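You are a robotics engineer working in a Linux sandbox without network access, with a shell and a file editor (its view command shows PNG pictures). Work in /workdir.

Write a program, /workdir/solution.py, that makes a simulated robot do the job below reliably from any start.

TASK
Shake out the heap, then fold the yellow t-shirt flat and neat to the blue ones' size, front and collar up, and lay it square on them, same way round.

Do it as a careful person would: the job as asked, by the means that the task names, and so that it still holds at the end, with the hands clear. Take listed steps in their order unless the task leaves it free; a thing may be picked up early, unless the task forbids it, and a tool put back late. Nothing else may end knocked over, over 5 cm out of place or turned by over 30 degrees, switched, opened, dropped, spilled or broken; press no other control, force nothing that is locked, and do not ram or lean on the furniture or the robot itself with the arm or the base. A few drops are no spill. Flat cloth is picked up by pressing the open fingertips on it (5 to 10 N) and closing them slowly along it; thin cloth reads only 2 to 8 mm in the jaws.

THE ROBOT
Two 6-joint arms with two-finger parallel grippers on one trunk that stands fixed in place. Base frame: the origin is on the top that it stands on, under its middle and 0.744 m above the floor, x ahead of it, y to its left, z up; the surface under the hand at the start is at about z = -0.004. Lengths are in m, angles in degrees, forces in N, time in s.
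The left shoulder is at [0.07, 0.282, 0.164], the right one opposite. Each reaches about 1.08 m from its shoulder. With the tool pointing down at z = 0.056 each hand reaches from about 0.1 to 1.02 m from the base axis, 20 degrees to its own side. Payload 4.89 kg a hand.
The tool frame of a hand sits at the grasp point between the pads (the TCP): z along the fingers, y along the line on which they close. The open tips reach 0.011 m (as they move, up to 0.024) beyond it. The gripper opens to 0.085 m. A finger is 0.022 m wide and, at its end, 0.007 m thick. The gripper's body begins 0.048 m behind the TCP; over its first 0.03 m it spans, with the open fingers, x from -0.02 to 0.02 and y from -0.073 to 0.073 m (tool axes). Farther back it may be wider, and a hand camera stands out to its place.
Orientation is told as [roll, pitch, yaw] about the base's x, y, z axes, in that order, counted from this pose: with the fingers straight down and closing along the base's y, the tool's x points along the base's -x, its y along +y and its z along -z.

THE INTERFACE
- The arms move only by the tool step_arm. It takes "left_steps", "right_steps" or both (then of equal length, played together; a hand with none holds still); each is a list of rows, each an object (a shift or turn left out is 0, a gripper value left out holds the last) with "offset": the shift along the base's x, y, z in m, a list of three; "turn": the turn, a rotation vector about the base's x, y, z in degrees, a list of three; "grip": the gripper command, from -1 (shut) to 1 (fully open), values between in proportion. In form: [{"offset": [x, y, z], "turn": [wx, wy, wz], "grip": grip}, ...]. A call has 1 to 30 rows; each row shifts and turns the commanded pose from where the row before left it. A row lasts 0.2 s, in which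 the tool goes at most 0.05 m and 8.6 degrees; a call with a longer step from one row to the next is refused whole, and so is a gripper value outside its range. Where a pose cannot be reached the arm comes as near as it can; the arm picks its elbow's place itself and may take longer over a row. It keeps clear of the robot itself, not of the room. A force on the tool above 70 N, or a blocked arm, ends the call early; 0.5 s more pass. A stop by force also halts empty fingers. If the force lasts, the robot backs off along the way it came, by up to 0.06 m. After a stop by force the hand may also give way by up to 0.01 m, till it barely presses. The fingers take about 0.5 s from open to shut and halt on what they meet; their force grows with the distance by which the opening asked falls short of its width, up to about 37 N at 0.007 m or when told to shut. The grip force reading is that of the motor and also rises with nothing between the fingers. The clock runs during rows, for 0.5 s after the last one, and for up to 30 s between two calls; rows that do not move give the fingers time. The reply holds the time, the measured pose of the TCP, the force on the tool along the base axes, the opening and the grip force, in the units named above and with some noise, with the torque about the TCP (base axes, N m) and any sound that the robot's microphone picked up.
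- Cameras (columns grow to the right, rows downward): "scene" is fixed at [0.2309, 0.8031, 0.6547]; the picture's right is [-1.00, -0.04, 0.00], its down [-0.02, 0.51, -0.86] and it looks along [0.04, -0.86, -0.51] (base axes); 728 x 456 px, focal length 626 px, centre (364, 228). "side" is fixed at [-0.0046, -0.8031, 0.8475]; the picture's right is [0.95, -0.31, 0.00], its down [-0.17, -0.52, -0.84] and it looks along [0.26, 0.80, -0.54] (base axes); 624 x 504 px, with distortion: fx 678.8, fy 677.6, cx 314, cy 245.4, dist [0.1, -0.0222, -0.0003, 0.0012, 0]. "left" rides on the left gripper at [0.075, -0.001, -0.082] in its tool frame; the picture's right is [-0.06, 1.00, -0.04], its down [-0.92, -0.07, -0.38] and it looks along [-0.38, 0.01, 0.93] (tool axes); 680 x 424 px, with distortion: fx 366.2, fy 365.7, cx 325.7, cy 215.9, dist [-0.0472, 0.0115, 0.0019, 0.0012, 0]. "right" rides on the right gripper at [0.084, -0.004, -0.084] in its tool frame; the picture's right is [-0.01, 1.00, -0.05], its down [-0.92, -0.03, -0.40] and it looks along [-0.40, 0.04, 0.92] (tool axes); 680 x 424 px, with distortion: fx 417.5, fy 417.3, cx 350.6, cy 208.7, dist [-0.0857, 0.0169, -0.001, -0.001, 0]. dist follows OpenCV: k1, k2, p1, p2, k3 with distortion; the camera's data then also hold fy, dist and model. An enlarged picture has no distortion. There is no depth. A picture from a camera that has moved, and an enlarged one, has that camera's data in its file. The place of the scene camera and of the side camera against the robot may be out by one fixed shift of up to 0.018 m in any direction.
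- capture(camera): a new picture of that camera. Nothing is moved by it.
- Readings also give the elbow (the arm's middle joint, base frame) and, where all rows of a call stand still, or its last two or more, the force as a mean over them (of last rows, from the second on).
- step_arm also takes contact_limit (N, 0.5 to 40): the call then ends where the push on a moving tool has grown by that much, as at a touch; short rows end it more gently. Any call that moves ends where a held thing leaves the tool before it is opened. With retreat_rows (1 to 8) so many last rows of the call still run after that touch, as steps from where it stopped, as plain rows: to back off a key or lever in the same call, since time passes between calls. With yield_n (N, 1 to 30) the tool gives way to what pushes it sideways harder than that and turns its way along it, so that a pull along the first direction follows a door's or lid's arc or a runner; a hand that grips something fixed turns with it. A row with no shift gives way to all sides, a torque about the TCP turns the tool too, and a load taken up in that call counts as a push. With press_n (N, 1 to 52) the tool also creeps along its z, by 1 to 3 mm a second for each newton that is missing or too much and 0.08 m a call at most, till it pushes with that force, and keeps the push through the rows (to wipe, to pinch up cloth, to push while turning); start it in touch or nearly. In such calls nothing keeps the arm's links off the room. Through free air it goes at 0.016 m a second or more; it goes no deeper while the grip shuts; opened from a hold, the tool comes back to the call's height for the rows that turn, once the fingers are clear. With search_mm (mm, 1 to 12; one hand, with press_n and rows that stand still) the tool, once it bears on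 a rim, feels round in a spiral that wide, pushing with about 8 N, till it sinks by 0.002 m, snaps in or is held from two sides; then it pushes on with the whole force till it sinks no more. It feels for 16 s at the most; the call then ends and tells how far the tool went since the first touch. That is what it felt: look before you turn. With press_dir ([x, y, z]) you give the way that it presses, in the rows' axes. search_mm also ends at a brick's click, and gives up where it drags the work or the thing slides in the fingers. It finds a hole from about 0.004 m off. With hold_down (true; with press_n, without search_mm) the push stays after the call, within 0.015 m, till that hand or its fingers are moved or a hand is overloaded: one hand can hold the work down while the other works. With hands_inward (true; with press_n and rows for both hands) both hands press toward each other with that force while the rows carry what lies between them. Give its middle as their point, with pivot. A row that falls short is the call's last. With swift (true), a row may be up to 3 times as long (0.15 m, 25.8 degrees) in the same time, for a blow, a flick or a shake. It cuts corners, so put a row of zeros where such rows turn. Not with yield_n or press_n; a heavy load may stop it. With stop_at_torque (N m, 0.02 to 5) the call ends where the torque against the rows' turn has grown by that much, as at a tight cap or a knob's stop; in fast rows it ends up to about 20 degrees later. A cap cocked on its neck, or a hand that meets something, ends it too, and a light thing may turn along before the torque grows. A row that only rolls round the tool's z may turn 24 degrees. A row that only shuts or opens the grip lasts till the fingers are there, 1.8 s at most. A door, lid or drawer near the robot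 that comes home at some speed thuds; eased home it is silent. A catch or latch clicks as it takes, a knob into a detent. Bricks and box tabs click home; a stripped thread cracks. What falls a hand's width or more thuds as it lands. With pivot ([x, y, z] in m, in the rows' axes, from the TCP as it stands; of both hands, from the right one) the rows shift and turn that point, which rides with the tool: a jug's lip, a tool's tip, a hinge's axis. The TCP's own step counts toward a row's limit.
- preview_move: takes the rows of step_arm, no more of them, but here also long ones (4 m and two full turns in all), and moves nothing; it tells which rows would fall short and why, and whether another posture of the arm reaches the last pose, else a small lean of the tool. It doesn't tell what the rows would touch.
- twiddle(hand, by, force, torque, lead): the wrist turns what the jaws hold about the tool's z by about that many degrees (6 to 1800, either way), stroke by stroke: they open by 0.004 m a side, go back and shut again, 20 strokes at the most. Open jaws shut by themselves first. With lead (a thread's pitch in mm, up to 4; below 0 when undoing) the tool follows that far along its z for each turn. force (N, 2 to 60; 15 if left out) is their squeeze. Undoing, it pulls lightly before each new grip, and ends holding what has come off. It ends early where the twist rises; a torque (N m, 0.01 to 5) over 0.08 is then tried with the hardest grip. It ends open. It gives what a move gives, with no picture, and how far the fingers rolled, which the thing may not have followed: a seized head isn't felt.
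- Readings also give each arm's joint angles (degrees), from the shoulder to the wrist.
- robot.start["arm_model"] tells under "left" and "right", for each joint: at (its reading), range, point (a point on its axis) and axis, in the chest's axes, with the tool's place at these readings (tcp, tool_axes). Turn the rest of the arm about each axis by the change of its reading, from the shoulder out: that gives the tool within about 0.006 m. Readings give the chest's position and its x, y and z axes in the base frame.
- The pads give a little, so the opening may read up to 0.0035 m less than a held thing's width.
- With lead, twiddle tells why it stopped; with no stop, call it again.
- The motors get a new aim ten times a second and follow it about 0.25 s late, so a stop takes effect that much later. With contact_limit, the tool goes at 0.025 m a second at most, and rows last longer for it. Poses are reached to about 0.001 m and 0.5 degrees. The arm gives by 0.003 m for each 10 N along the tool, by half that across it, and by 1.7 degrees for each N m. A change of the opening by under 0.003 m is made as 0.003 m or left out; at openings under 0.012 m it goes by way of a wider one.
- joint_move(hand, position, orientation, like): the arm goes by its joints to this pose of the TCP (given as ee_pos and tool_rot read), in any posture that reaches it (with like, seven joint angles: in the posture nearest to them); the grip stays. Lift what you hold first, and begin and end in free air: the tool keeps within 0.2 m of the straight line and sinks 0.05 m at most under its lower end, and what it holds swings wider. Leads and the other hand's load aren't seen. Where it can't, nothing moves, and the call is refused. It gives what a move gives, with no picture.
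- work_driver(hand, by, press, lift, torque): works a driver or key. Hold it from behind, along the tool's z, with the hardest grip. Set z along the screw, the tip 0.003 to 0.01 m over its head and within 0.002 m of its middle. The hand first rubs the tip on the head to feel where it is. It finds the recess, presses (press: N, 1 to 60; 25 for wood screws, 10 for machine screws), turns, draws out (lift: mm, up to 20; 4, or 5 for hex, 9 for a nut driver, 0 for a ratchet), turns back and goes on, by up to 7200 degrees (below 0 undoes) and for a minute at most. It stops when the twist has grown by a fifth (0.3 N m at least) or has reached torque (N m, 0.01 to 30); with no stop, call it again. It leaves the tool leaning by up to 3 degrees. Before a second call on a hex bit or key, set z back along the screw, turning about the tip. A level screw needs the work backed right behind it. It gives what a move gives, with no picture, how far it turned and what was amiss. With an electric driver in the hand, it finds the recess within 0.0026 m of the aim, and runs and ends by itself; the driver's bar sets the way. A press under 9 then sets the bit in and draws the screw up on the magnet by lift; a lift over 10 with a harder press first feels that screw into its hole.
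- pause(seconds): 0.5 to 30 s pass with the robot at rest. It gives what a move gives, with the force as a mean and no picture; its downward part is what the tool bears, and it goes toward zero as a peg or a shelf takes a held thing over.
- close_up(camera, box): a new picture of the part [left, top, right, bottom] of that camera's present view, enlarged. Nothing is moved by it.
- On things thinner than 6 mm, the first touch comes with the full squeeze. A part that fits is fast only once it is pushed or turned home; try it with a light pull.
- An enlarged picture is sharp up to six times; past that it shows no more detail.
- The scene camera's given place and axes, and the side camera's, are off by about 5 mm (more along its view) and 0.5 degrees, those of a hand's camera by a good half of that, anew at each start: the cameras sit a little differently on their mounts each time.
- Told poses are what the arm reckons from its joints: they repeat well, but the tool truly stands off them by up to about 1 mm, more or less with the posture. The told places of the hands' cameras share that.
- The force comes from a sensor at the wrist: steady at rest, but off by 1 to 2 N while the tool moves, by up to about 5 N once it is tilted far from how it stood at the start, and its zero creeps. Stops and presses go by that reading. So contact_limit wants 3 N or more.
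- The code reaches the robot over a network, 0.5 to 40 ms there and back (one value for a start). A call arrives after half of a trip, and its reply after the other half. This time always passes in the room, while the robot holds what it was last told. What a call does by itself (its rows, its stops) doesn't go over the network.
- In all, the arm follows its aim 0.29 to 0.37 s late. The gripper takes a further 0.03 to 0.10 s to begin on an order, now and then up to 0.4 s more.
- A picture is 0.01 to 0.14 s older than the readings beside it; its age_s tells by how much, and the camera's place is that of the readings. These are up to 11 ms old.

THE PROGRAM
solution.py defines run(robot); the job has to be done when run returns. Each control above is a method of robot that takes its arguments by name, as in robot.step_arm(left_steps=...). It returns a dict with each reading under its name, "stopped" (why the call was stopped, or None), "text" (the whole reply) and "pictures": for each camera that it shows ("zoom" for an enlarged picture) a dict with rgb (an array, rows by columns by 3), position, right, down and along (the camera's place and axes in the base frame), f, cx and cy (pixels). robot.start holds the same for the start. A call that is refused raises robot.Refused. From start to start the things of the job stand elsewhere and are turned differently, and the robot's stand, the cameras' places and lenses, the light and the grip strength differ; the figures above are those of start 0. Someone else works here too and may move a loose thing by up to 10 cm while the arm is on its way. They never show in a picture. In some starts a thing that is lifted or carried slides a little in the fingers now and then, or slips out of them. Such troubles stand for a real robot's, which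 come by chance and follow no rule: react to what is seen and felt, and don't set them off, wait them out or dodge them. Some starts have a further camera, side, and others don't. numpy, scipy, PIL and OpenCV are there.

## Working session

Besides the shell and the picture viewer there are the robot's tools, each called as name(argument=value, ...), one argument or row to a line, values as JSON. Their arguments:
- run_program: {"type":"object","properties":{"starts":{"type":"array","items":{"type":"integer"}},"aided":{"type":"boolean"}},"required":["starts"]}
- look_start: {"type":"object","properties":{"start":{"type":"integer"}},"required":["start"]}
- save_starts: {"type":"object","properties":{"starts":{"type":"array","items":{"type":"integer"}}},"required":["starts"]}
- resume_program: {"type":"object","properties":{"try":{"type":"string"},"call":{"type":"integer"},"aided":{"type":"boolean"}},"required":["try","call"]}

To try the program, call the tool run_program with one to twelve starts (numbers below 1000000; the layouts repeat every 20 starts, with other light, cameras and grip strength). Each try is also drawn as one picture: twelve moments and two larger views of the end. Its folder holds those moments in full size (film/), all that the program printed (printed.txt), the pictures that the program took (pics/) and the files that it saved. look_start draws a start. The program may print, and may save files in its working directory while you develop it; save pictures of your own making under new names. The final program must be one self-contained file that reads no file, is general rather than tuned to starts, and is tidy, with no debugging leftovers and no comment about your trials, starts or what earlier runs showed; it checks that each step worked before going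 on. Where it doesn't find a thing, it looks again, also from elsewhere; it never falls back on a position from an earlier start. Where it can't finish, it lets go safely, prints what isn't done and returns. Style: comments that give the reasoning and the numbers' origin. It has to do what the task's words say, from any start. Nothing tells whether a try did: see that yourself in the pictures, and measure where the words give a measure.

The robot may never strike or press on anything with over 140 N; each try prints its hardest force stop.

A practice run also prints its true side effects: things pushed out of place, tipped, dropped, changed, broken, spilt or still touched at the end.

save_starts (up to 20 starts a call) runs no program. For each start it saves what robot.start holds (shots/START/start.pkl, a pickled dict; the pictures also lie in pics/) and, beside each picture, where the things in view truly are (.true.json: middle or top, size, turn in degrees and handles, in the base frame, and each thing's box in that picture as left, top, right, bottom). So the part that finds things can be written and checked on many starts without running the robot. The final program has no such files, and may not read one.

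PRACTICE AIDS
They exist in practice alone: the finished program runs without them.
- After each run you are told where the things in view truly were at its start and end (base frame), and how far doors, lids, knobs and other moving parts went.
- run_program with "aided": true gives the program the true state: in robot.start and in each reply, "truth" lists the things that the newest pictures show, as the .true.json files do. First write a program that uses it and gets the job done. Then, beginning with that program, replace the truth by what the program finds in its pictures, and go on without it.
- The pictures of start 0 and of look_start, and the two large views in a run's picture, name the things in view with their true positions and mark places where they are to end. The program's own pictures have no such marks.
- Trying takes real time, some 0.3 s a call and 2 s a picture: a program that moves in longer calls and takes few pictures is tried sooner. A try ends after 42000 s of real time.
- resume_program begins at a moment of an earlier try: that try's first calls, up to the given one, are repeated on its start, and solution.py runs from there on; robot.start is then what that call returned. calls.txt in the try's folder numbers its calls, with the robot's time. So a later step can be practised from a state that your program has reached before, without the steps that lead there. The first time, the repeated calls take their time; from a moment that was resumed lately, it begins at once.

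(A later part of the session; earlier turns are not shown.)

View /workdir/my/m.png

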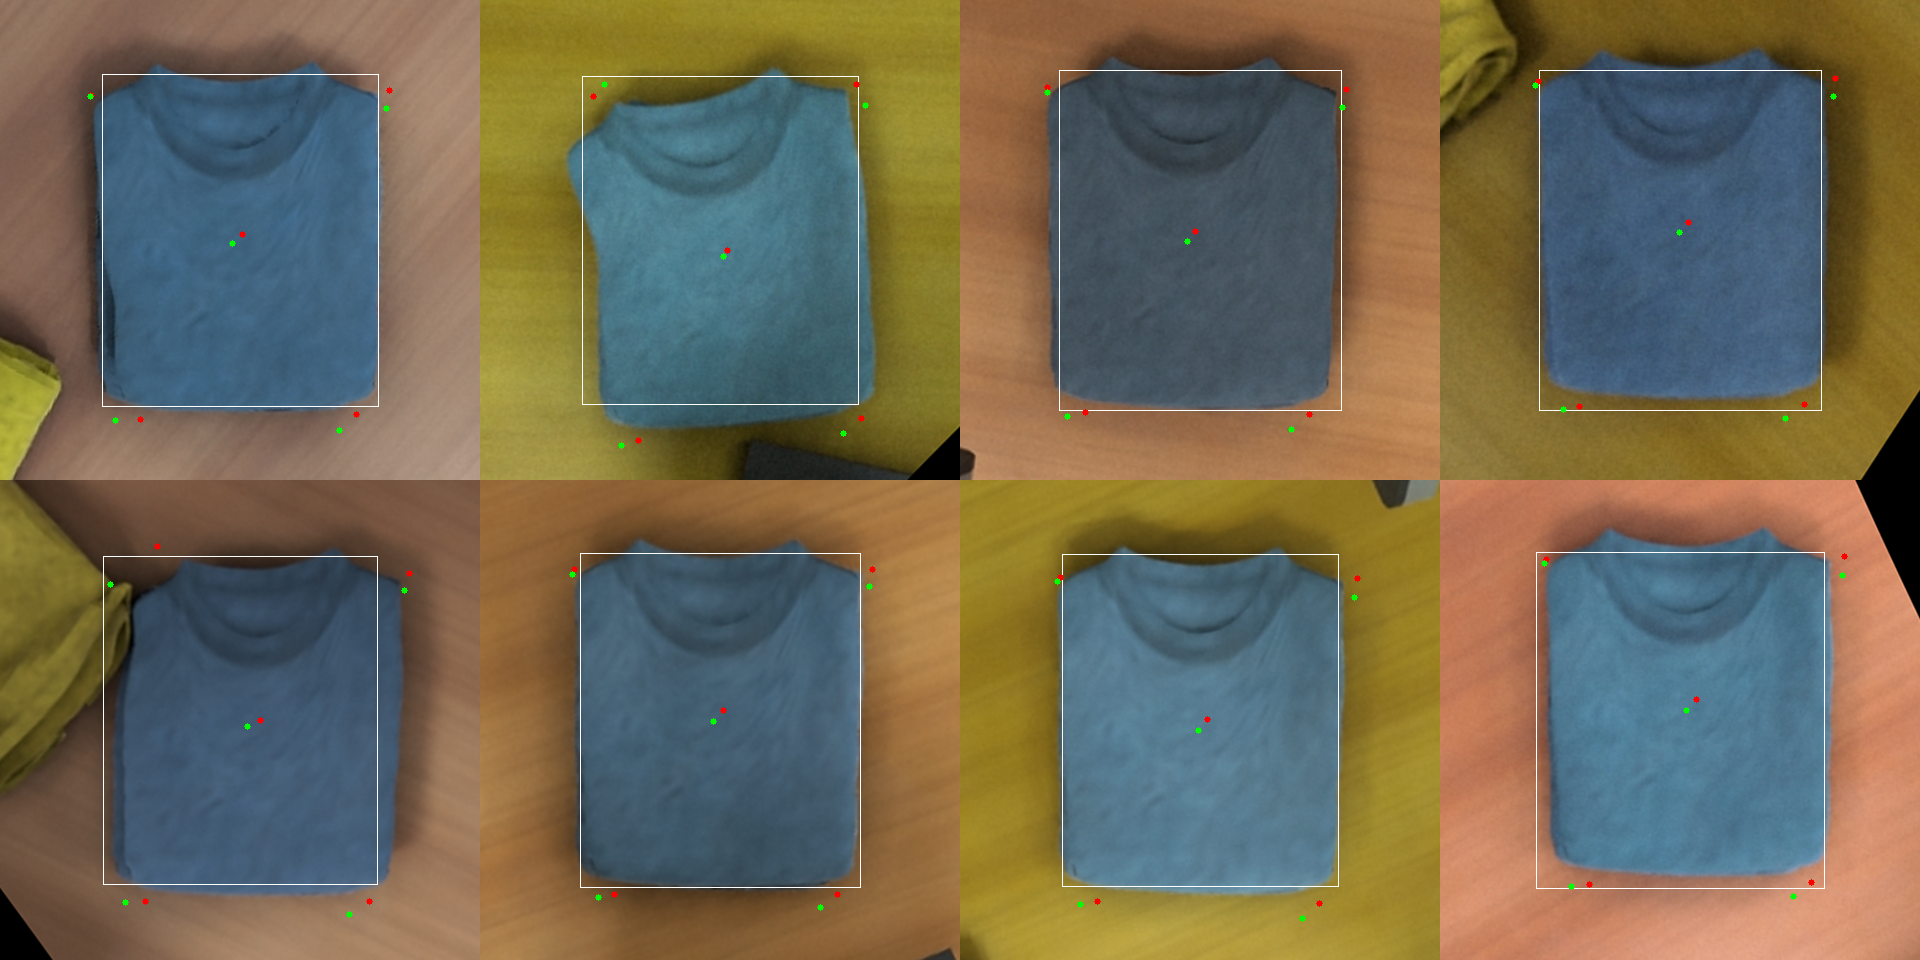

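```bash
cd /workdir && cat > dev/t45.py <<'E'
# when did the blue shirts move?
import pickle,glob,sys,numpy as np
for run in sorted(sys.argv[1:]):
    last=None
    for f in sorted(glob.glob(run+'/cap_*.pkl')):
        T=sorted([t for t in pickle.load(open(f,'rb'))['truth'] or [] if 'blue' in t['name']],key=lambda t:-t['top_z'])
        if not T or T[0]['top_z']<0.026: continue
        c=np.array(T[0]['corners']+[T[0]['centre']])
        if last is not None:
            d=np.linalg.norm(c[:,None]-last,axis=-1).min(1)
            if d.max()>0.004: print(f,(1000*d).round(),T[0]['top_z'])
        last=c
E
python3 dev/t45.py runs/030_* runs/023_*; sed -n '/#80\]/,/#95\]/p' runs/030_start104/log.txt | cut -c1-170
```

```text
runs/023_start81/cap_064_left_fold.pkl [0. 0. 7. 6. 0.] 0.035
runs/023_start81/cap_106_right_lay_flat.pkl [0. 0. 4. 0. 0.] 0.035
runs/023_start81/cap_113_left_fold.pkl [0. 0. 5. 0. 0.] 0.035
runs/023_start81/cap_151_right_stack.pkl [4. 2. 1. 0. 1.] 0.034
runs/023_start81/cap_200_left_lay_flat.pkl [26. 20. 16. 23. 19.] 0.035
runs/023_start81/cap_211_left_lay_flat.pkl [0. 0. 5. 0. 1.] 0.035
runs/023_start82/cap_128_left_spread_by_ends.pkl [1. 1. 7. 0. 0.] 0.038
runs/023_start83/cap_091_right_stack.pkl [0. 0. 5. 1. 1.] 0.034
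runs/023_start83/cap_164_right_stack.pkl [2. 1. 5. 1. 0.] 0.034
runs/023_start89/cap_055_left_lay_flat.pkl [ 0.  1. 37.  0.  1.] 0.035
runs/023_start89/cap_160_right_stack.pkl [11.  1.  0.  1.  1.] 0.034
runs/023_start92/cap_093_right_stack.pkl [ 0.  1.  1. 11.  1.] 0.036
runs/023_start99/cap_108_right_stack.pkl [0. 0. 7. 0. 0.] 0.031
runs/030_start101/cap_105_left_lay_flat.pkl [ 0.  0.  6. 11.  0.] 0.035
runs/030_start101/cap_127_left_lay_flat.pkl [ 0.  1. 11.  4.  2.] 0.035
runs/030_start101/cap_163_right_stage.pkl [16.  2.  2.  1.  2.] 0.035
runs/030_start101/cap_165_right_stage.pkl [15.  1.  2.  1.  2.] 0.034
runs/030_start104/cap_051_left_spread_by_ends.pkl [13. 11. 12. 19. 10.] 0.033
runs/030_start104/cap_105_right_stage.pkl [ 3. 15. 13.  2.  1.] 0.032
runs/030_start104/cap_107_right_stage.pkl [ 9. 15. 13.  3.  1.] 0.032
runs/030_start108/cap_066_left_lay_flat.pkl [ 0.  0. 38.  0.  1.] 0.032
runs/030_start108/cap_092_right_fold.pkl [ 5.  6. 16.  5.  7.] 0.033
runs/030_start108/cap_099_right_stage.pkl [0. 0. 4. 1. 0.] 0.033
runs/030_start108/cap_101_right_stage.pkl [2. 2. 1. 4. 2.] 0.033
runs/030_start108/cap_103_right_stage.pkl [1. 2. 2. 5. 2.] 0.032
runs/030_start110/cap_102_right_stage.pkl [16. 16.  4.  3.  3.] 0.04
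runs/030_start110/cap_104_right_stage.pkl [15. 17.  4.  2.  2.] 0.04
runs/030_start111/cap_104_right_stage.pkl [ 2. 18.  2.  1.  1.] 0.035
runs/030_start111/cap_106_right_stage.pkl [ 1. 17.  3.  1.  1.] 0.035
runs/030_start112/cap_112_right_stage.pkl [ 1. 17.  1. 13.  2.] 0.036
runs/030_start112/cap_114_right_stage.pkl [ 2.  1.  1. 11.  1.] 0.036
runs/030_start115/cap_100_right_stage.pkl [12. 16. 17.  2.  2.] 0.04
runs/030_start115/cap_102_right_stage.pkl [12. 15. 17.  2.  2.] 0.039
runs/030_start116/cap_173_right_stage.pkl [ 3. 17.  1.  2.  1.] 0.035
[ 1458  175.7 #80]   cap right fold [[0.35, -0.114, 0.0], [0.286, -0.133, 0.007], [0.349, 0.194, 0.012], [0.244, 0.179, 0.016]] [0.29, 0.287, -0.006] 0.49 0.025
[ 1458  175.7 #80] == folded_square [[0.302, 0.081], [-0.061, 0.998], 0.427, 0.179] cpu 0.0
[ 1463  181.9 #81]   25r swift=True l:[0.2451,-0.135,0.0643] F[-0.4,0.2,0.3] o52.5 r:[0.4013,-0.122,0.0643] F[-0.1,-0.8,1.3] o40.9
[ 1479  183.2 #82]   3r l:[0.2454,-0.1355,0.0158] F[-0.5,0.8,6.0] o52.8 r:[0.3923,-0.1216,0.0182] F[-2.3,-0.6,10.4] o41.6
[ 1537  185.6 #83]   5r l:[0.2448,-0.1119,0.02] F[0.3,-0.8,3.9] o5.0 r:[0.3909,-0.1036,0.0211] F[0.5,-1.8,3.9] o1.7
[ 1572  187.1 #84]   4r l:[0.2452,-0.1347,0.0173] F[0.0,1.2,0.9] o52.1 r:[0.3918,-0.1222,0.0193] F[0.5,-0.3,2.0] o41.3
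[ 1587  188.0 #85]   1r l:[0.2449,-0.1348,0.0627] F[-0.2,0.6,-0.2] o52.1 r:[0.4018,-0.1216,0.0633] F[0.0,-0.8,0.8] o41.3
[ 1587  188.0 #85] == pinch False cpu 0.1
[ 1591  190.9 #86]   11r swift=True l:[0.3489,0.0936,0.4556] F[-0.4,0.2,0.4] o84.8 r:[0.407,-0.2224,0.2487] F[-0.1,0.2,-0.5] o41.3
[ 1592  190.9 #87]   cap left fold [[0.351, -0.116, 0.0], [0.277, -0.134, 0.01], [0.347, 0.188, 0.012], [0.243, 0.173, 0.016]] [0.288, 0.281, -0.006] 0.48 0.024
[ 1595  194.3 #88]   11r swift=True l:[0.2444,-0.1311,0.0636] F[-0.1,0.2,0.4] o45.9 r:[0.4016,-0.1192,0.0637] F[-0.1,-0.7,1.5] o41.3
[ 1610  195.6 #89]   3r l:[0.2441,-0.1319,0.0169] F[-1.4,1.4,8.9] o46.5 r:[0.3922,-0.119,0.0184] F[-1.6,-0.7,11.4] o41.6
[ 1653  197.3 #90]   5r l:[0.2437,-0.1118,0.0203] F[0.4,-0.9,4.5] o3.6 r:[0.3909,-0.1018,0.0211] F[0.3,-1.6,4.9] o2.6
[ 1653  197.3 #90] == pinch True cpu 0.0
[ 1729  201.0 #91]   15r swift=True l:[0.2241,0.2664,0.0401] F[0.2,0.7,1.6] o3.3 r:[0.3674,0.2839,0.0405] F[0.1,-1.8,1.4] o2.6
[ 1760  202.8 #92]   4r l:[0.2282,0.2752,0.0942] F[-0.2,1.0,0.9] o22.4 r:[0.375,0.3028,0.0932] F[0.5,-1.1,0.7] o21.5
[ 1768  206.0 #93]   12r swift=True l:[0.3391,0.2276,0.3756] F[-0.3,0.2,0.5] o85.1 r:[0.382,-0.0401,0.2495] F[-0.2,-0.1,-0.2] o21.5
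[ 1769  206.0 #94]   cap left fold [[0.332, 0.294, 0.01], [0.254, 0.309, -0.005], [0.348, 0.197, 0.006], [0.24, 0.178, 0.012]] [0.286, 0.285, -0.006] 0.25 0.03
[ 1770  206.0 #94] == crease_area 0.0 cpu 0.0
[ 1770  206.0 #94] == folded_square [[0.296, 0.199], [-0.044, 0.999], 0.22, 0.182] cpu 0.0
[ 1770  206.0 #94] == fold ['<(650, 950)>', [[0.296, 0.199], [-0.044, 0.999], 0.22, 0.182]] cpu 2.3
[ 1770  206.0 #94] >> stack [[0.296, 0.199], [-0.044, 0.999], 0.22, 0.182]
[ 1771  207.7 #95]   3r swift=True l:[0.3391,0.2275,0.3756] F[-0.2,0.1,0.4] o85.1 r:[0.3112,-0.2368,0.3774] F[0.6,-0.4,-0.2] o85.1
```

```bash
cd /workdir && wc -l src/*.py && cat src/00_head.py src/10_geom.py src/20_arm.py src/30_camera.py
```

```text
   25 src/00_head.py
   49 src/10_geom.py
   78 src/20_arm.py
  142 src/30_camera.py
   24 src/40_table.py
   45 src/42_pile.py
   78 src/44_shirt.py
   46 src/45_room.py
   95 src/46_shape.py
   69 src/47_checks.py
  130 src/50_motion.py
  148 src/55_plan.py
   74 src/57_look.py
  100 src/60_hands.py
  108 src/65_tracks.py
   97 src/67_places.py
  126 src/70_eyes.py
  248 src/80_job.py
 1682 total
"""Shake out the yellow t-shirt, fold it to the size of the blue ones and lay it on them."""
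import collections
import contextlib
import functools
import itertools
import math

import cv2
import numpy as np
from scipy import ndimage, optimize
from scipy.spatial.transform import Rotation

HANDS = ("left", "right")
OTHER = {"left": "right", "right": "left"}
UP = np.array([0.0, 0.0, 1.0])


class Failed(Exception):
    """A step did not work; the caller looks again and decides how to go on."""


class Missed(Exception):
    """A pinch caught nothing, and has left the shirt as it was."""


# ---------------------------------------------------------------------------- geometry
# A pose is [x, y, z, yaw, lean_x, lean_y]: the tool points down, is turned by yaw about the
# vertical, and then its wrist leans toward the level vector (lean_x, lean_y), in degrees.
# Poses blend linearly, and the yaw is never wrapped, so the wrist stays inside its range.

def unit(v):
    v = np.asarray(v, float)
    return v / np.maximum(np.linalg.norm(v, axis=-1, keepdims=True), 1e-9)


def perp(v):
    """The level vector v, turned a quarter to the left."""
    return np.stack([-v[..., 1], v[..., 0]], -1)


def heading(v):
    return math.degrees(math.atan2(v[1], v[0]))


def direction(degrees):
    a = np.radians(degrees)
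    return np.stack([np.cos(a), np.sin(a)], -1)


def wrap(degrees, period=360.0):
    return (degrees + period / 2) % period - period / 2


def placed(points, origin, along):
    """Base-frame places of points that are given along a direction and to the left of it."""
    return origin + np.asarray(points, float) @ [along, perp(along)]


def pose(xy, z, yaw=0.0, lean=(0.0, 0.0)):
    return np.array([xy[0], xy[1], z, yaw, lean[0], lean[1]], float)


def tool_axes(poses):
    """The tool's x, y and z axes as the columns of a matrix, for each pose."""
    poses = np.asarray(poses, float)
    lean = np.radians(np.linalg.norm(poses[..., 4:], axis=-1, keepdims=True))
    wrist = np.concatenate([np.sin(lean) * unit(poses[..., 4:]), np.cos(lean)], -1)
    axes = np.zeros((*poses.shape[:-1], 3, 3))
    axes[..., :2, 0], axes[..., :2, 1], axes[..., 2, 2] = -direction(poses[..., 3]), direction(poses[..., 3] + 90), 1
    # Leaning is the same as mirroring in the level plane, and then in the one that leans half as far.
    normal = unit(wrist + UP)[..., None]
    return axes - 2 * normal * (np.swapaxes(normal, -1, -2) @ axes)


# ---------------------------------------------------------------------------- the robot's body
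# Link lengths are those of robot.start["arm_model"]; the two arms mirror each other.
SIDE = {"left": 1.0, "right": -1.0}
BASE = {"left": np.array([0.06, 0.42, 0.164]), "right": np.array([0.06, -0.42, 0.164])}
UPPER_ARM, FOREARM, WRIST, HAND_LENGTH = 0.425, 0.392, 0.1, 0.242
INSET_UPPER, INSET_FORE, INSET_WRIST = 0.138, 0.007, 0.134  # links' offsets toward the middle
FULL_OPEN = 0.085

# Each arm is a chain of balls: base, shoulder, upper arm, elbow, forearm, wrist, hand, the
# fingers' links, the camera and the cable box. The radii are the housings' half widths.
BALL_RADII = np.array([0.075, 0.066] + [0.066] * 2 + [0.055] * 5 + [0.062] * 3 + [0.044] * 5
                      + [0.046] * 6 + [0.043] * 3 + [0.026] * 2 + [0.026, 0.024])
# Its own parts the robot keeps farther apart than that, as preview_move tells: most at the big joints.
KEEP_OUT = BALL_RADII + ([0.03] + [0.04] * 4 + [0.03, 0.022, 0.028] + [0.04] * 4 + [0.016] * 7 + [0.008] * 11)
ROOT, MOVING, FRONT = slice(0, 7), slice(4, None), slice(17, None)
# The camera mast between the arms: foot, bracket, and a pole that leans back by 13 degrees.
MAST = np.array([[0, 0, 0.03], [0.05, 0, 0.1], [-0.01, 0, 0.1], [-0.07, 0, 0.1]]
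                + [[-0.23 * (z - 0.1), 0, z] for z in np.arange(0.16, 0.9, 0.06)])
MAST_RADII = np.array([0.055] + [0.036] * 3 + [0.028] * (len(MAST) - 4))


def tip_reach(opening):
    """How far the fingertips stand beyond the TCP: 11 mm open and 24 mm shut, along the arc
    of the fingers' 57 mm links."""
    return math.sqrt(0.0571 ** 2 - (opening / 2 - 0.0054) ** 2) - 0.0324


def arm_balls(hand, poses):
    """Inverse kinematics, elbow up. Gives the balls' centres for each pose, and the slack to the
    arm's reach and joint ranges in m (2 mm count for a degree); below 0 it can't be reached."""
    poses = np.atleast_2d(poses)
    tcp, (tool_x, tool_y, tool_z) = poses[:, :3], np.moveaxis(tool_axes(poses), -1, 0)
    base, side = BASE[hand] + 0 * tcp, SIDE[hand]
    wrist3 = tcp - HAND_LENGTH * tool_z
    away = (wrist3 - base).T
    radius = np.maximum(np.hypot(away[0], away[1]), INSET_WRIST)
    swing = np.arctan2(away[1], away[0]) + side * np.arcsin(INSET_WRIST / radius)
    ahead = np.stack([np.cos(swing), np.sin(swing), 0 * swing], 1)
    inward = side * ahead[:, [1, 0, 2]] * [1, -1, 0]
    wrist_axis = side * unit(np.cross(inward, tool_z))
    wrist2 = wrist3 - WRIST * wrist_axis
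    out, up = np.vecdot(wrist2 - base, ahead), wrist2[:, 2] - base[:, 2]
    span = np.hypot(out, up)
    cosine = (UPPER_ARM ** 2 + span ** 2 - FOREARM ** 2) / (2 * UPPER_ARM * span)
    lift = (np.arctan2(out, up) - np.arccos(np.clip(cosine, -1, 1)))[:, None]
    elbow = base + UPPER_ARM * (np.sin(lift) * ahead + np.cos(lift) * UP)
    wrist1 = wrist2 - INSET_WRIST * inward
    roll = np.degrees(np.arctan2(-np.vecdot(tool_y, wrist_axis), -np.vecdot(tool_x, wrist_axis)))
    plain_roll = poses[:, 3] - np.degrees(swing)
    roll = plain_roll + wrap(roll - plain_roll)
    slack = np.min([0.805 - span, span - 0.15, radius - 0.16, (172 - np.abs(roll)) * 0.002,
                    (0.9 - np.abs(np.vecdot(tool_z, inward))) * 0.2], axis=0)
    # Each row of balls: where it starts, its direction, and how far along that they lie.
    rows = [(base, UP + 0 * tcp, [-0.11, 0]), (base, inward, [0.08, 0.145]),
            (base + INSET_UPPER * inward, elbow - base, np.arange(1, 6) / 6), (elbow, inward, [0.145, 0.08, 0.02]),
            (elbow + INSET_FORE * inward, wrist1 - elbow, np.arange(1, 6) / 6), (wrist1, inward, [-0.01, 0.06]),
            (wrist2, wrist_axis, [-0.015, 0.04]), (wrist3, tool_z, [-0.015, 0.035, 0.08, 0.12, 0.16]),
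            (tcp - 0.05 * tool_z, tool_y, [-0.04, 0.04]),
            (tcp - 0.098 * tool_z, tool_x, [0.086]), (tcp - 0.11 * tool_z, tool_x, [-0.045])]
    balls = np.concatenate([start + np.reshape(steps, (-1, 1, 1)) * along for start, along, steps in rows])
    return balls.swapaxes(0, 1), slack


def ball_gap(a, a_radii, b, b_radii):
    """The smallest gap between two sets of balls, for each pose. For a distance d and summed radii
    r it takes (d * d - r * r) / 2r, which is one matrix product, and is true for small gaps."""
    one, other = np.ones((*a.shape[:-1], 6), np.float32), np.ones((*b.shape[:-1], 6), np.float32)
    one[..., :3], one[..., 3], one[..., 4] = a, a_radii, np.vecdot(a, a) - a_radii ** 2
    other[..., :3], other[..., 3], other[..., 5] = -2 * b, -2 * b_radii, np.vecdot(b, b) - b_radii ** 2
    gaps = one @ np.ascontiguousarray(np.swapaxes(other, -1, -2))
    gaps *= np.float32(0.5 / (a_radii[:, None] + b_radii))
    return gaps.min((-1, -2))


def arms_gap(one, other):
    return ball_gap(one, KEEP_OUT, other, KEEP_OUT)


# ---------------------------------------------------------------------------- pictures
# Pictures are redrawn as maps of a level plane: rows run along x and columns along y.
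CELL = 0.002
MAP_ORIGIN = np.array([-0.3, -0.95])
MAP_XY = np.stack(np.meshgrid(np.arange(650), np.arange(950), indexing="ij"), -1) * CELL + MAP_ORIGIN
MAP_XY = MAP_XY.astype(np.float32)


def to_cells(xy):
    """Base-frame points as (column, row) of a map, the order that OpenCV draws in."""
    return ((np.asarray(xy) - MAP_ORIGIN) / CELL)[..., ::-1]


def from_cells(cells):
    return np.asarray(cells, float)[..., ::-1] * CELL + MAP_ORIGIN


def sample(image, xy):
    cells = to_cells(xy)
    return ndimage.map_coordinates(image, [np.atleast_1d(cells[..., 1]), np.atleast_1d(cells[..., 0])],
                                   order=1, mode="nearest", output=float)


def blur(image, cells):
    return cv2.GaussianBlur(np.asarray(image, np.float32), (0, 0), cells)


def local_mean(values, mask, cells):
    """Round each cell, the mean of the values that lie in the mask."""
    return (blur(values * mask, cells) + 1e-4 * values[mask].mean()) / (blur(mask, cells) + 1e-4)


def disc(cells):
    return cv2.getStructuringElement(cv2.MORPH_ELLIPSE, (2 * cells + 1,) * 2)


def grow(mask, cells):
    """The mask widened by so many cells, or narrowed if they are below 0."""
    return (cv2.dilate if cells > 0 else cv2.erode)(mask.astype(np.uint8), disc(abs(cells))) > 0


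def polygon_mask(xy):
    mask = np.zeros(MAP_XY.shape[:2], np.uint8)
    return cv2.fillPoly(mask, [np.round(to_cells(xy)).astype(np.int32)], 1) > 0


def filled(mask):
    contours, _ = cv2.findContours(mask.astype(np.uint8), cv2.RETR_EXTERNAL, cv2.CHAIN_APPROX_SIMPLE)
    return cv2.drawContours(np.zeros(mask.shape, np.uint8), contours, -1, 1, cv2.FILLED) > 0


def largest_part(mask):
    count, labels, stats, _ = cv2.connectedComponentsWithStats(mask.astype(np.uint8))
    return labels == 1 + np.argmax(stats[1:, cv2.CC_STAT_AREA]) if count > 1 else mask


def area_of(mask):
    return mask.sum() * CELL ** 2


def outline(mask):
    contours, _ = cv2.findContours(mask.astype(np.uint8), cv2.RETR_EXTERNAL, cv2.CHAIN_APPROX_NONE)
    return from_cells(max(contours, key=cv2.contourArea)[:, 0])


def depth_inside(mask):
    """The distance to the mask's rim in m: above 0 inside it and below 0 outside."""
    inner, outer = (cv2.distanceTransform(m.astype(np.uint8), cv2.DIST_L2, 5) for m in (mask, ~mask))
    return (inner - outer) * CELL


def project(picture, points):
    """Pixels of base-frame points, by OpenCV's lens model; far off the picture if out of sight."""
    d = np.asarray(points, np.float32) - np.float32(picture["position"])
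    depth = np.maximum(d @ np.float32(picture["along"]), 1e-4)
    x, y = d @ np.float32(picture["right"]) / depth, d @ np.float32(picture["down"]) / depth
    k1, k2, p1, p2, k3 = (float(k) for k in picture.get("dist", [0] * 5))
    r2 = np.minimum(x * x + y * y, 2.0)
    scale = 1 + r2 * (k1 + r2 * (k2 + r2 * k3)) + 2 * np.clip(p1 * y + p2 * x, -0.1, 0.1)
    return np.stack([picture["cx"] + picture["f"] * (x * scale + p2 * r2),
                     picture["cy"] + picture.get("fy", picture["f"]) * (y * scale + p1 * r2)], -1)


def covered(picture, bodies):
    """The pixels that convex bodies cover, each given by its corners."""
    hidden = np.zeros(picture["rgb"].shape[:2], np.uint8)
    for pixels in np.clip(project(picture, bodies), -3000, 3000).astype(np.int32):
        cv2.fillConvexPoly(hidden, cv2.convexHull(pixels), 1)
    return hidden > 0


def hidden_by_fingers(picture, tool):
    parts = []
    for side in (-1, 1):
        # Tool-frame corners of a pad and of the link behind it, with 1 to 2 mm to spare.
        pad = [[x, side * y, z] for x in (-0.0125, 0.0125) for y, z in
               ((0.041, 0.0125), (0.051, 0.0125), (0.06, -0.008), (0.062, -0.03), (0.041, -0.03))]
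        link = [[x, side * y, z] for x in (-0.018, 0.018) for y, z in
                ((0.041, -0.024), (0.06, -0.022), (0.075, -0.035), (0.075, -0.06), (0.04, -0.06))]
        parts += [pad, link]
    return covered(picture, tool[:3] + np.array(parts) @ tool_axes(tool).T)


def hidden_by_robot(picture, hand, poses):
    """The pixels of a hand camera's picture that the open fingers, the arms or the mast cover."""
    own, other = (arm_balls(h, poses[h])[0][0] for h in (hand, OTHER[hand]))
    centres, radii = np.vstack([MAST, other, own[:12]]), np.concatenate([MAST_RADII, BALL_RADII, BALL_RADII[:12]])
    ahead = (centres - picture["position"]) @ picture["along"] > 1.5 * radii
    spokes = 1.25 * unit([d for d in itertools.product((-1, 0, 1), repeat=3) if any(d)])
    balls = centres[ahead, None] + radii[ahead, None, None] * spokes
    return covered(picture, balls) | hidden_by_fingers(picture, poses[hand])


class View:
    """A hand camera's picture, redrawn on the level plane at a given height."""

    def __init__(self, picture, hand, poses, height):
        self.picture, self.hand, self.poses = picture, hand, poses
        self.eye = np.array(picture["position"], float)
        points = np.dstack([MAP_XY, np.full(MAP_XY.shape[:2], height, np.float32)])
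        pixels = project(picture, points).astype(np.float32)
        free = (~hidden_by_robot(picture, hand, poses)).astype(np.uint8)
        self.seen = grow(cv2.remap(free, pixels, None, cv2.INTER_NEAREST) > 0, -2)
        self.rgb = cv2.remap(picture["rgb"], pixels, None, cv2.INTER_LINEAR, borderMode=cv2.BORDER_REPLICATE)
        self.clipped = blur(self.rgb.max(-1), 1.5) > 248  # overexposed, so without grain or true hue

    def colours(self):
        """Brightness, redness and warmth. They are logarithms, so shade and exposure hardly
        change the last two; the added 10 keeps the grain in dark pixels small."""
        red, green, blue = np.moveaxis(np.log(self.rgb.astype(np.float32) + 10), -1, 0)
        return np.dstack([(red + green) / 2, red - green, (red + green) / 2 - blue])


def shift_between(one, other):
    """How far things lie in the other view from their places in the first, if by 3 cm at most."""
    both = grow(one.seen & other.seen, -8) & (np.linalg.norm(MAP_XY - one.eye[:2], axis=-1) < 0.22)
    # Only fine detail counts, since the arms' soft shadows move.
    first, second = ((blur(light, 1) - blur(light, 4)) * both for light in (one.colours()[..., 0], other.colours()[..., 0]))
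    match = cv2.matchTemplate(second, first[15:-15, 15:-15], cv2.TM_CCORR_NORMED)
    return (np.array(np.unravel_index(match.argmax(), match.shape)) - 15) * CELL * (match.max() > 0.5)
```

```bash
cd /workdir && cat src/40_table.py src/42_pile.py src/44_shirt.py src/45_room.py
```

```text
# ---------------------------------------------------------------------------- the table

def find_table_edge(views, headings):
    """The straight line where the warm wood ends against the pale wall or floor, with its outward
    normal at one of these headings: (normal, distance from the origin, length seen)."""
    points, slopes = [], []
    for view in views:
        slope = -np.dstack(np.gradient(blur(view.colours()[..., 2], 2.0)))
        size = np.linalg.norm(slope, axis=-1)
        steep = (size > 0.015) & grow(view.seen, -4)  # grain and shadows stay under this
        steep &= np.linalg.norm(MAP_XY - view.eye[:2], axis=-1) < 1.5 * view.eye[2]
        points.append(MAP_XY[steep])
        slopes.append(slope[steep] / np.maximum(size[steep], 0.05)[:, None])
    points, slopes = np.concatenate(points), np.concatenate(slopes)
    best = (None, 0.0, 0.0)
    for normal in direction(np.asarray(headings, float)):
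        facing = unit(slopes) @ normal > 0.95
        votes, steps = np.histogram(points[facing] @ normal, 650, (-0.1, 1.2), weights=slopes[facing] @ normal)
        votes = ndimage.gaussian_filter1d(votes, 1.5) * CELL
        if votes.max() > best[2]:
            best = (normal, steps[votes.argmax()] + 0.001, votes.max())
    return best




# ---------------------------------------------------------------------------- the pile
# A folded shirt as seen from above: its middle, the direction toward its collar, and its size.
Parcel = collections.namedtuple("Parcel", "middle up length width")
PILE_HEIGHT = 0.04  # two folded shirts of 2 cm each


def fit_parcel(mask, up=None):
    """The rectangle round a folded shirt, turned as near to up as it can be, or else lengthwise."""
    rim = outline(mask)
    turns = direction(np.arange(0, 90, 0.5))
    spans = [np.percentile(rim @ axes.T, [4, 96], axis=0) for axes in (turns, perp(turns))]
    best = np.argmin(np.diff(spans[0], axis=0) * np.diff(spans[1], axis=0))
    sides = [turns[best], perp(turns[best]), -turns[best], -perp(turns[best])]
    middle = spans[0][:, best].mean() * sides[0] + spans[1][:, best].mean() * sides[1]
    sizes = [np.ptp(span[:, best]) for span in spans] * 2
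    i = np.argmax(sizes if up is None else np.dot(sides, up))
    return Parcel(middle, sides[i], sizes[i], sizes[i - 1])


def corners_of(parcel, extra=0.0):
    signs = np.array([[1, 1], [1, -1], [-1, -1], [-1, 1]])
    return placed(signs * [parcel.length / 2 + extra, parcel.width / 2 + extra], parcel.middle, parcel.up)


def find_blue(view, table):
    """The mask of the blue cloth on the table. Seen from the wood's colour, blue lies beyond grey."""
    hue = blur(view.colours()[..., 1:], 0.8) @ np.float32([1.0, 0.5])
    core = grow((hue < -0.13) & table, -3)
    if not core.any():
        return core
    rim_hue = 0.65 * np.median(hue[core]) + 0.35 * np.median(hue[table])
    return grow(grow((hue < rim_hue) & table & grow(core, 12), -1), 1)


def fit_pile(view, mask):
    """The pile as a Parcel. Its collar is at the end where the seams draw dark lines."""
    pile, light = fit_parcel(mask), view.colours()[..., 0]
    lines = np.maximum(local_mean(light, grow(mask, -4), 3) - blur(light, 0.8), 0) ** 2 * grow(mask, -10)

    def lines_at(up):
        return lines[np.linalg.norm(MAP_XY - pile.middle - pile.length / 2 * up, axis=-1) < 0.065].sum()

    return pile._replace(up=max(pile.up, -pile.up, key=lines_at))


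# ---------------------------------------------------------------------------- finding the shirt

def rough_patch(view, table, grain, warm):
    """The wood may have the shirt's own colour, but it is smooth along its grain, and cloth is mottled.
    Gives the roughest patch on the table, which reaches about 1.5 cm beyond the cloth."""
    bend = blur(np.sqrt(view.rgb[..., :2].mean(-1)), 1.7)  # the root evens out the camera's noise
    for _ in range(2):
        bend = np.dstack(np.gradient(bend)) @ np.float32(grain)
    bend, inner = np.abs(bend - blur(bend, 4)), grow(table, -4)
    bend /= np.percentile(blur(bend, 5)[inner & ~view.clipped], 20)  # now 1 stands for that noise
    rough = (local_mean(np.minimum(bend, 3.5), inner, 3.5) > 1.85) & table
    count, labels = cv2.connectedComponents(grow(grow(filled(grow(grow(rough, 2), -2)), -8), 8).astype(np.uint8))
    # Glare is rough too, but it is pale and lacks the hard edges of folds and hems.
    hard = np.bincount(labels[(labels > 0) & (bend > 8) & warm & inner], minlength=count)
    return (labels == hard.argmax()) & (hard.max() > 100)


def best_region(votes, relief):
    """The region that gathers the most votes for the length of its rim. A cell of rim costs 1, but
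    next to nothing where the relief rises steeply inward. Solved by Chambolle and Pock's iteration."""
    def slopes(image):
        return np.stack([np.roll(image, -1, axis) - image for axis in (0, 1)])

    rise = slopes(relief)
    rise *= 0.96 / np.sqrt(1 + (rise ** 2).sum(0))
    share = ahead = np.float32(votes > 0)
    flow = np.zeros_like(rise)
    for _ in range(500):
        flow += 0.25 * slopes(ahead)
        flow /= np.maximum(1, cv2.magnitude(*flow))
        push = flow - rise
        gain = votes + push[0] - np.roll(push[0], 1, 0) + push[1] - np.roll(push[1], 1, 1)
        share, before = np.clip(share + 0.5 * gain, 0, 1), share
        ahead = 2 * share - before
    return share > 0.5


def cloth_hue(colours, cloth, wood):
    """For each cell, how far its hue lies toward that of the nearby cloth from halfway to that of
    the nearby wood, and how far those two lie apart; both in units of their scatter."""
    cloth = cloth & (np.abs(colours - np.median(colours[cloth], 0))[..., 1:].max(-1) < 0.3)  # not the print
    means = [np.dstack([local_mean(colours[..., i], mask, cells) for i in range(3)])
             for mask, cells in ((cloth, 25), (wood, 10))]
    scatter = np.cov((colours - means[0])[cloth].T) + np.cov((colours - means[1])[wood].T)
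    hues = np.vstack([-scatter[0, 1:] / scatter[0, 0], np.eye(2)])  # takes out what goes with the shade
    hues = hues @ np.linalg.cholesky(np.linalg.inv(hues.T @ scatter @ hues + np.diag([0.005, 0.03]) ** 2))
    here, of_cloth, of_wood = (image @ np.float32(hues) for image in (colours, *means))
    apart = np.linalg.norm(of_cloth - of_wood, axis=-1) + 1e-6
    return np.vecdot(here - (of_cloth + of_wood) / 2, of_cloth - of_wood) / apart, apart


def find_shirt(view, table, grain):
    """The mask of the shirt within the part of the table that is in sight, or None. At its rim the
    hue may change, and the brightness always rises out of a thin shadow."""
    if (grow(table, -4) & ~view.clipped).sum() < 8000:
        return None
    colours = blur(view.colours(), 0.8)
    rough = rough_patch(view, table, grain, colours[..., 2] > 0.55)
    if not rough.any():
        return None
    box = ndimage.find_objects(np.uint8(grow(rough, 16)))[0]
    colours, rough, table, true_hue = colours[box], rough[box], table[box], ~view.clipped[box]
    core, outer = grow(rough, -12), rough
    for _ in range(2):
        core, ring = core & true_hue, grow(outer, 12) & ~outer & table & true_hue
        if core.sum() < 300 or ring.sum() < 300:
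            return None
        hue, apart = cloth_hue(colours, core, ring)
        votes = 0.02 * np.clip(hue * apart, -6, 6) * true_hue + 0.05 * grow(rough, -5) - 0.05 * ~rough
        relief = 50 * colours[..., 0] + 1.5 * np.clip(hue, -apart / 2, apart / 2)
        shirt = best_region(np.float32(np.where(table & grow(rough, 14), votes, -1)), np.float32(relief))
        shirt = largest_part(grow(grow(filled(shirt), -2), 2))
        core, outer = grow(shirt, -6), grow(shirt, 3)
    mask = np.zeros(view.seen.shape, bool)
    mask[box] = shirt
    return mask if area_of(mask) > 0.014 else None  # half of the smallest heap


# ---------------------------------------------------------------------------- the room
# The arms stand on square plates 0.2 m wide, and the camera mast on a round foot between them.
FEET = (np.abs(np.abs(MAP_XY - [0.06, 0]) - [0, 0.42]).max(-1) < 0.104) | (np.linalg.norm(MAP_XY, axis=-1) < 0.055)


class Room:
    """What is known of the surroundings, and how far the arms stay from them."""

    def __init__(self, wall_normal, wall_distance):
        self.wall_normal, self.wall_distance = wall_normal, wall_distance
        self.grain = perp(wall_normal)  # the wood's grain runs along the wall, to the left
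        self.left_edge = BASE["left"][:2] @ self.grain + 0.1  # until it is seen: the arm stands on the table
        self.table_z = 0.0
        self.space = None  # how far each cell lies inside the bare table

    def table(self, beyond_right_arm=0.0):
        """The mask of the table's top. At the back and on the right, it is sure to reach as far as
        the robot's feet stand on it."""
        feet = np.array([BASE["left"][:2], BASE["right"][:2]])
        ahead, left = MAP_XY @ self.wall_normal, MAP_XY @ self.grain
        top = (ahead < self.wall_distance - 0.012) & (ahead > min(*feet @ self.wall_normal, 0) - 0.05)
        return top & (left < self.left_edge - 0.012) & (left > feet[1] @ self.grain - beyond_right_arm)

    def arm_clearance(self, hand, poses):
        """The balls of one arm, and its least gap to the room, the mast, itself or its limits."""
        balls, slack = arm_balls(hand, poses)
        moving, radii = balls[:, MOVING], BALL_RADII[MOVING]
        # A framed board hangs on the wall from about 0.35 m up and stands out by 2 cm.
        wall = self.wall_distance - moving[..., :2] @ self.wall_normal - 0.02 * (moving[..., 2] > 0.3)
        wall = np.minimum(wall, self.left_edge + 0.1 - moving[..., :2] @ self.grain)  # the fridge stands there
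        gaps = [slack, (wall - radii).min(1) - 0.005,
                (moving[..., 2] - radii).min(1) - self.table_z,
                ball_gap(moving, radii, MAST, MAST_RADII) - 0.018,
                ball_gap(balls[:, FRONT], KEEP_OUT[FRONT], balls[:, ROOT], KEEP_OUT[ROOT])]
        return balls, np.min(gaps, axis=0)

    def clearance(self, paths):
        """The least gap at each moment of both hands' paths; a path of one pose holds still."""
        (left, left_gap), (right, right_gap) = (self.arm_clearance(h, paths[h]) for h in HANDS)
        return np.minimum(np.minimum(left_gap, right_gap), arms_gap(left, right))

    def is_free(self, stances, gap=0.0):
        return self.clearance(by_hand(blend(stances, (0.03, 10.0)))).min() >= gap
```

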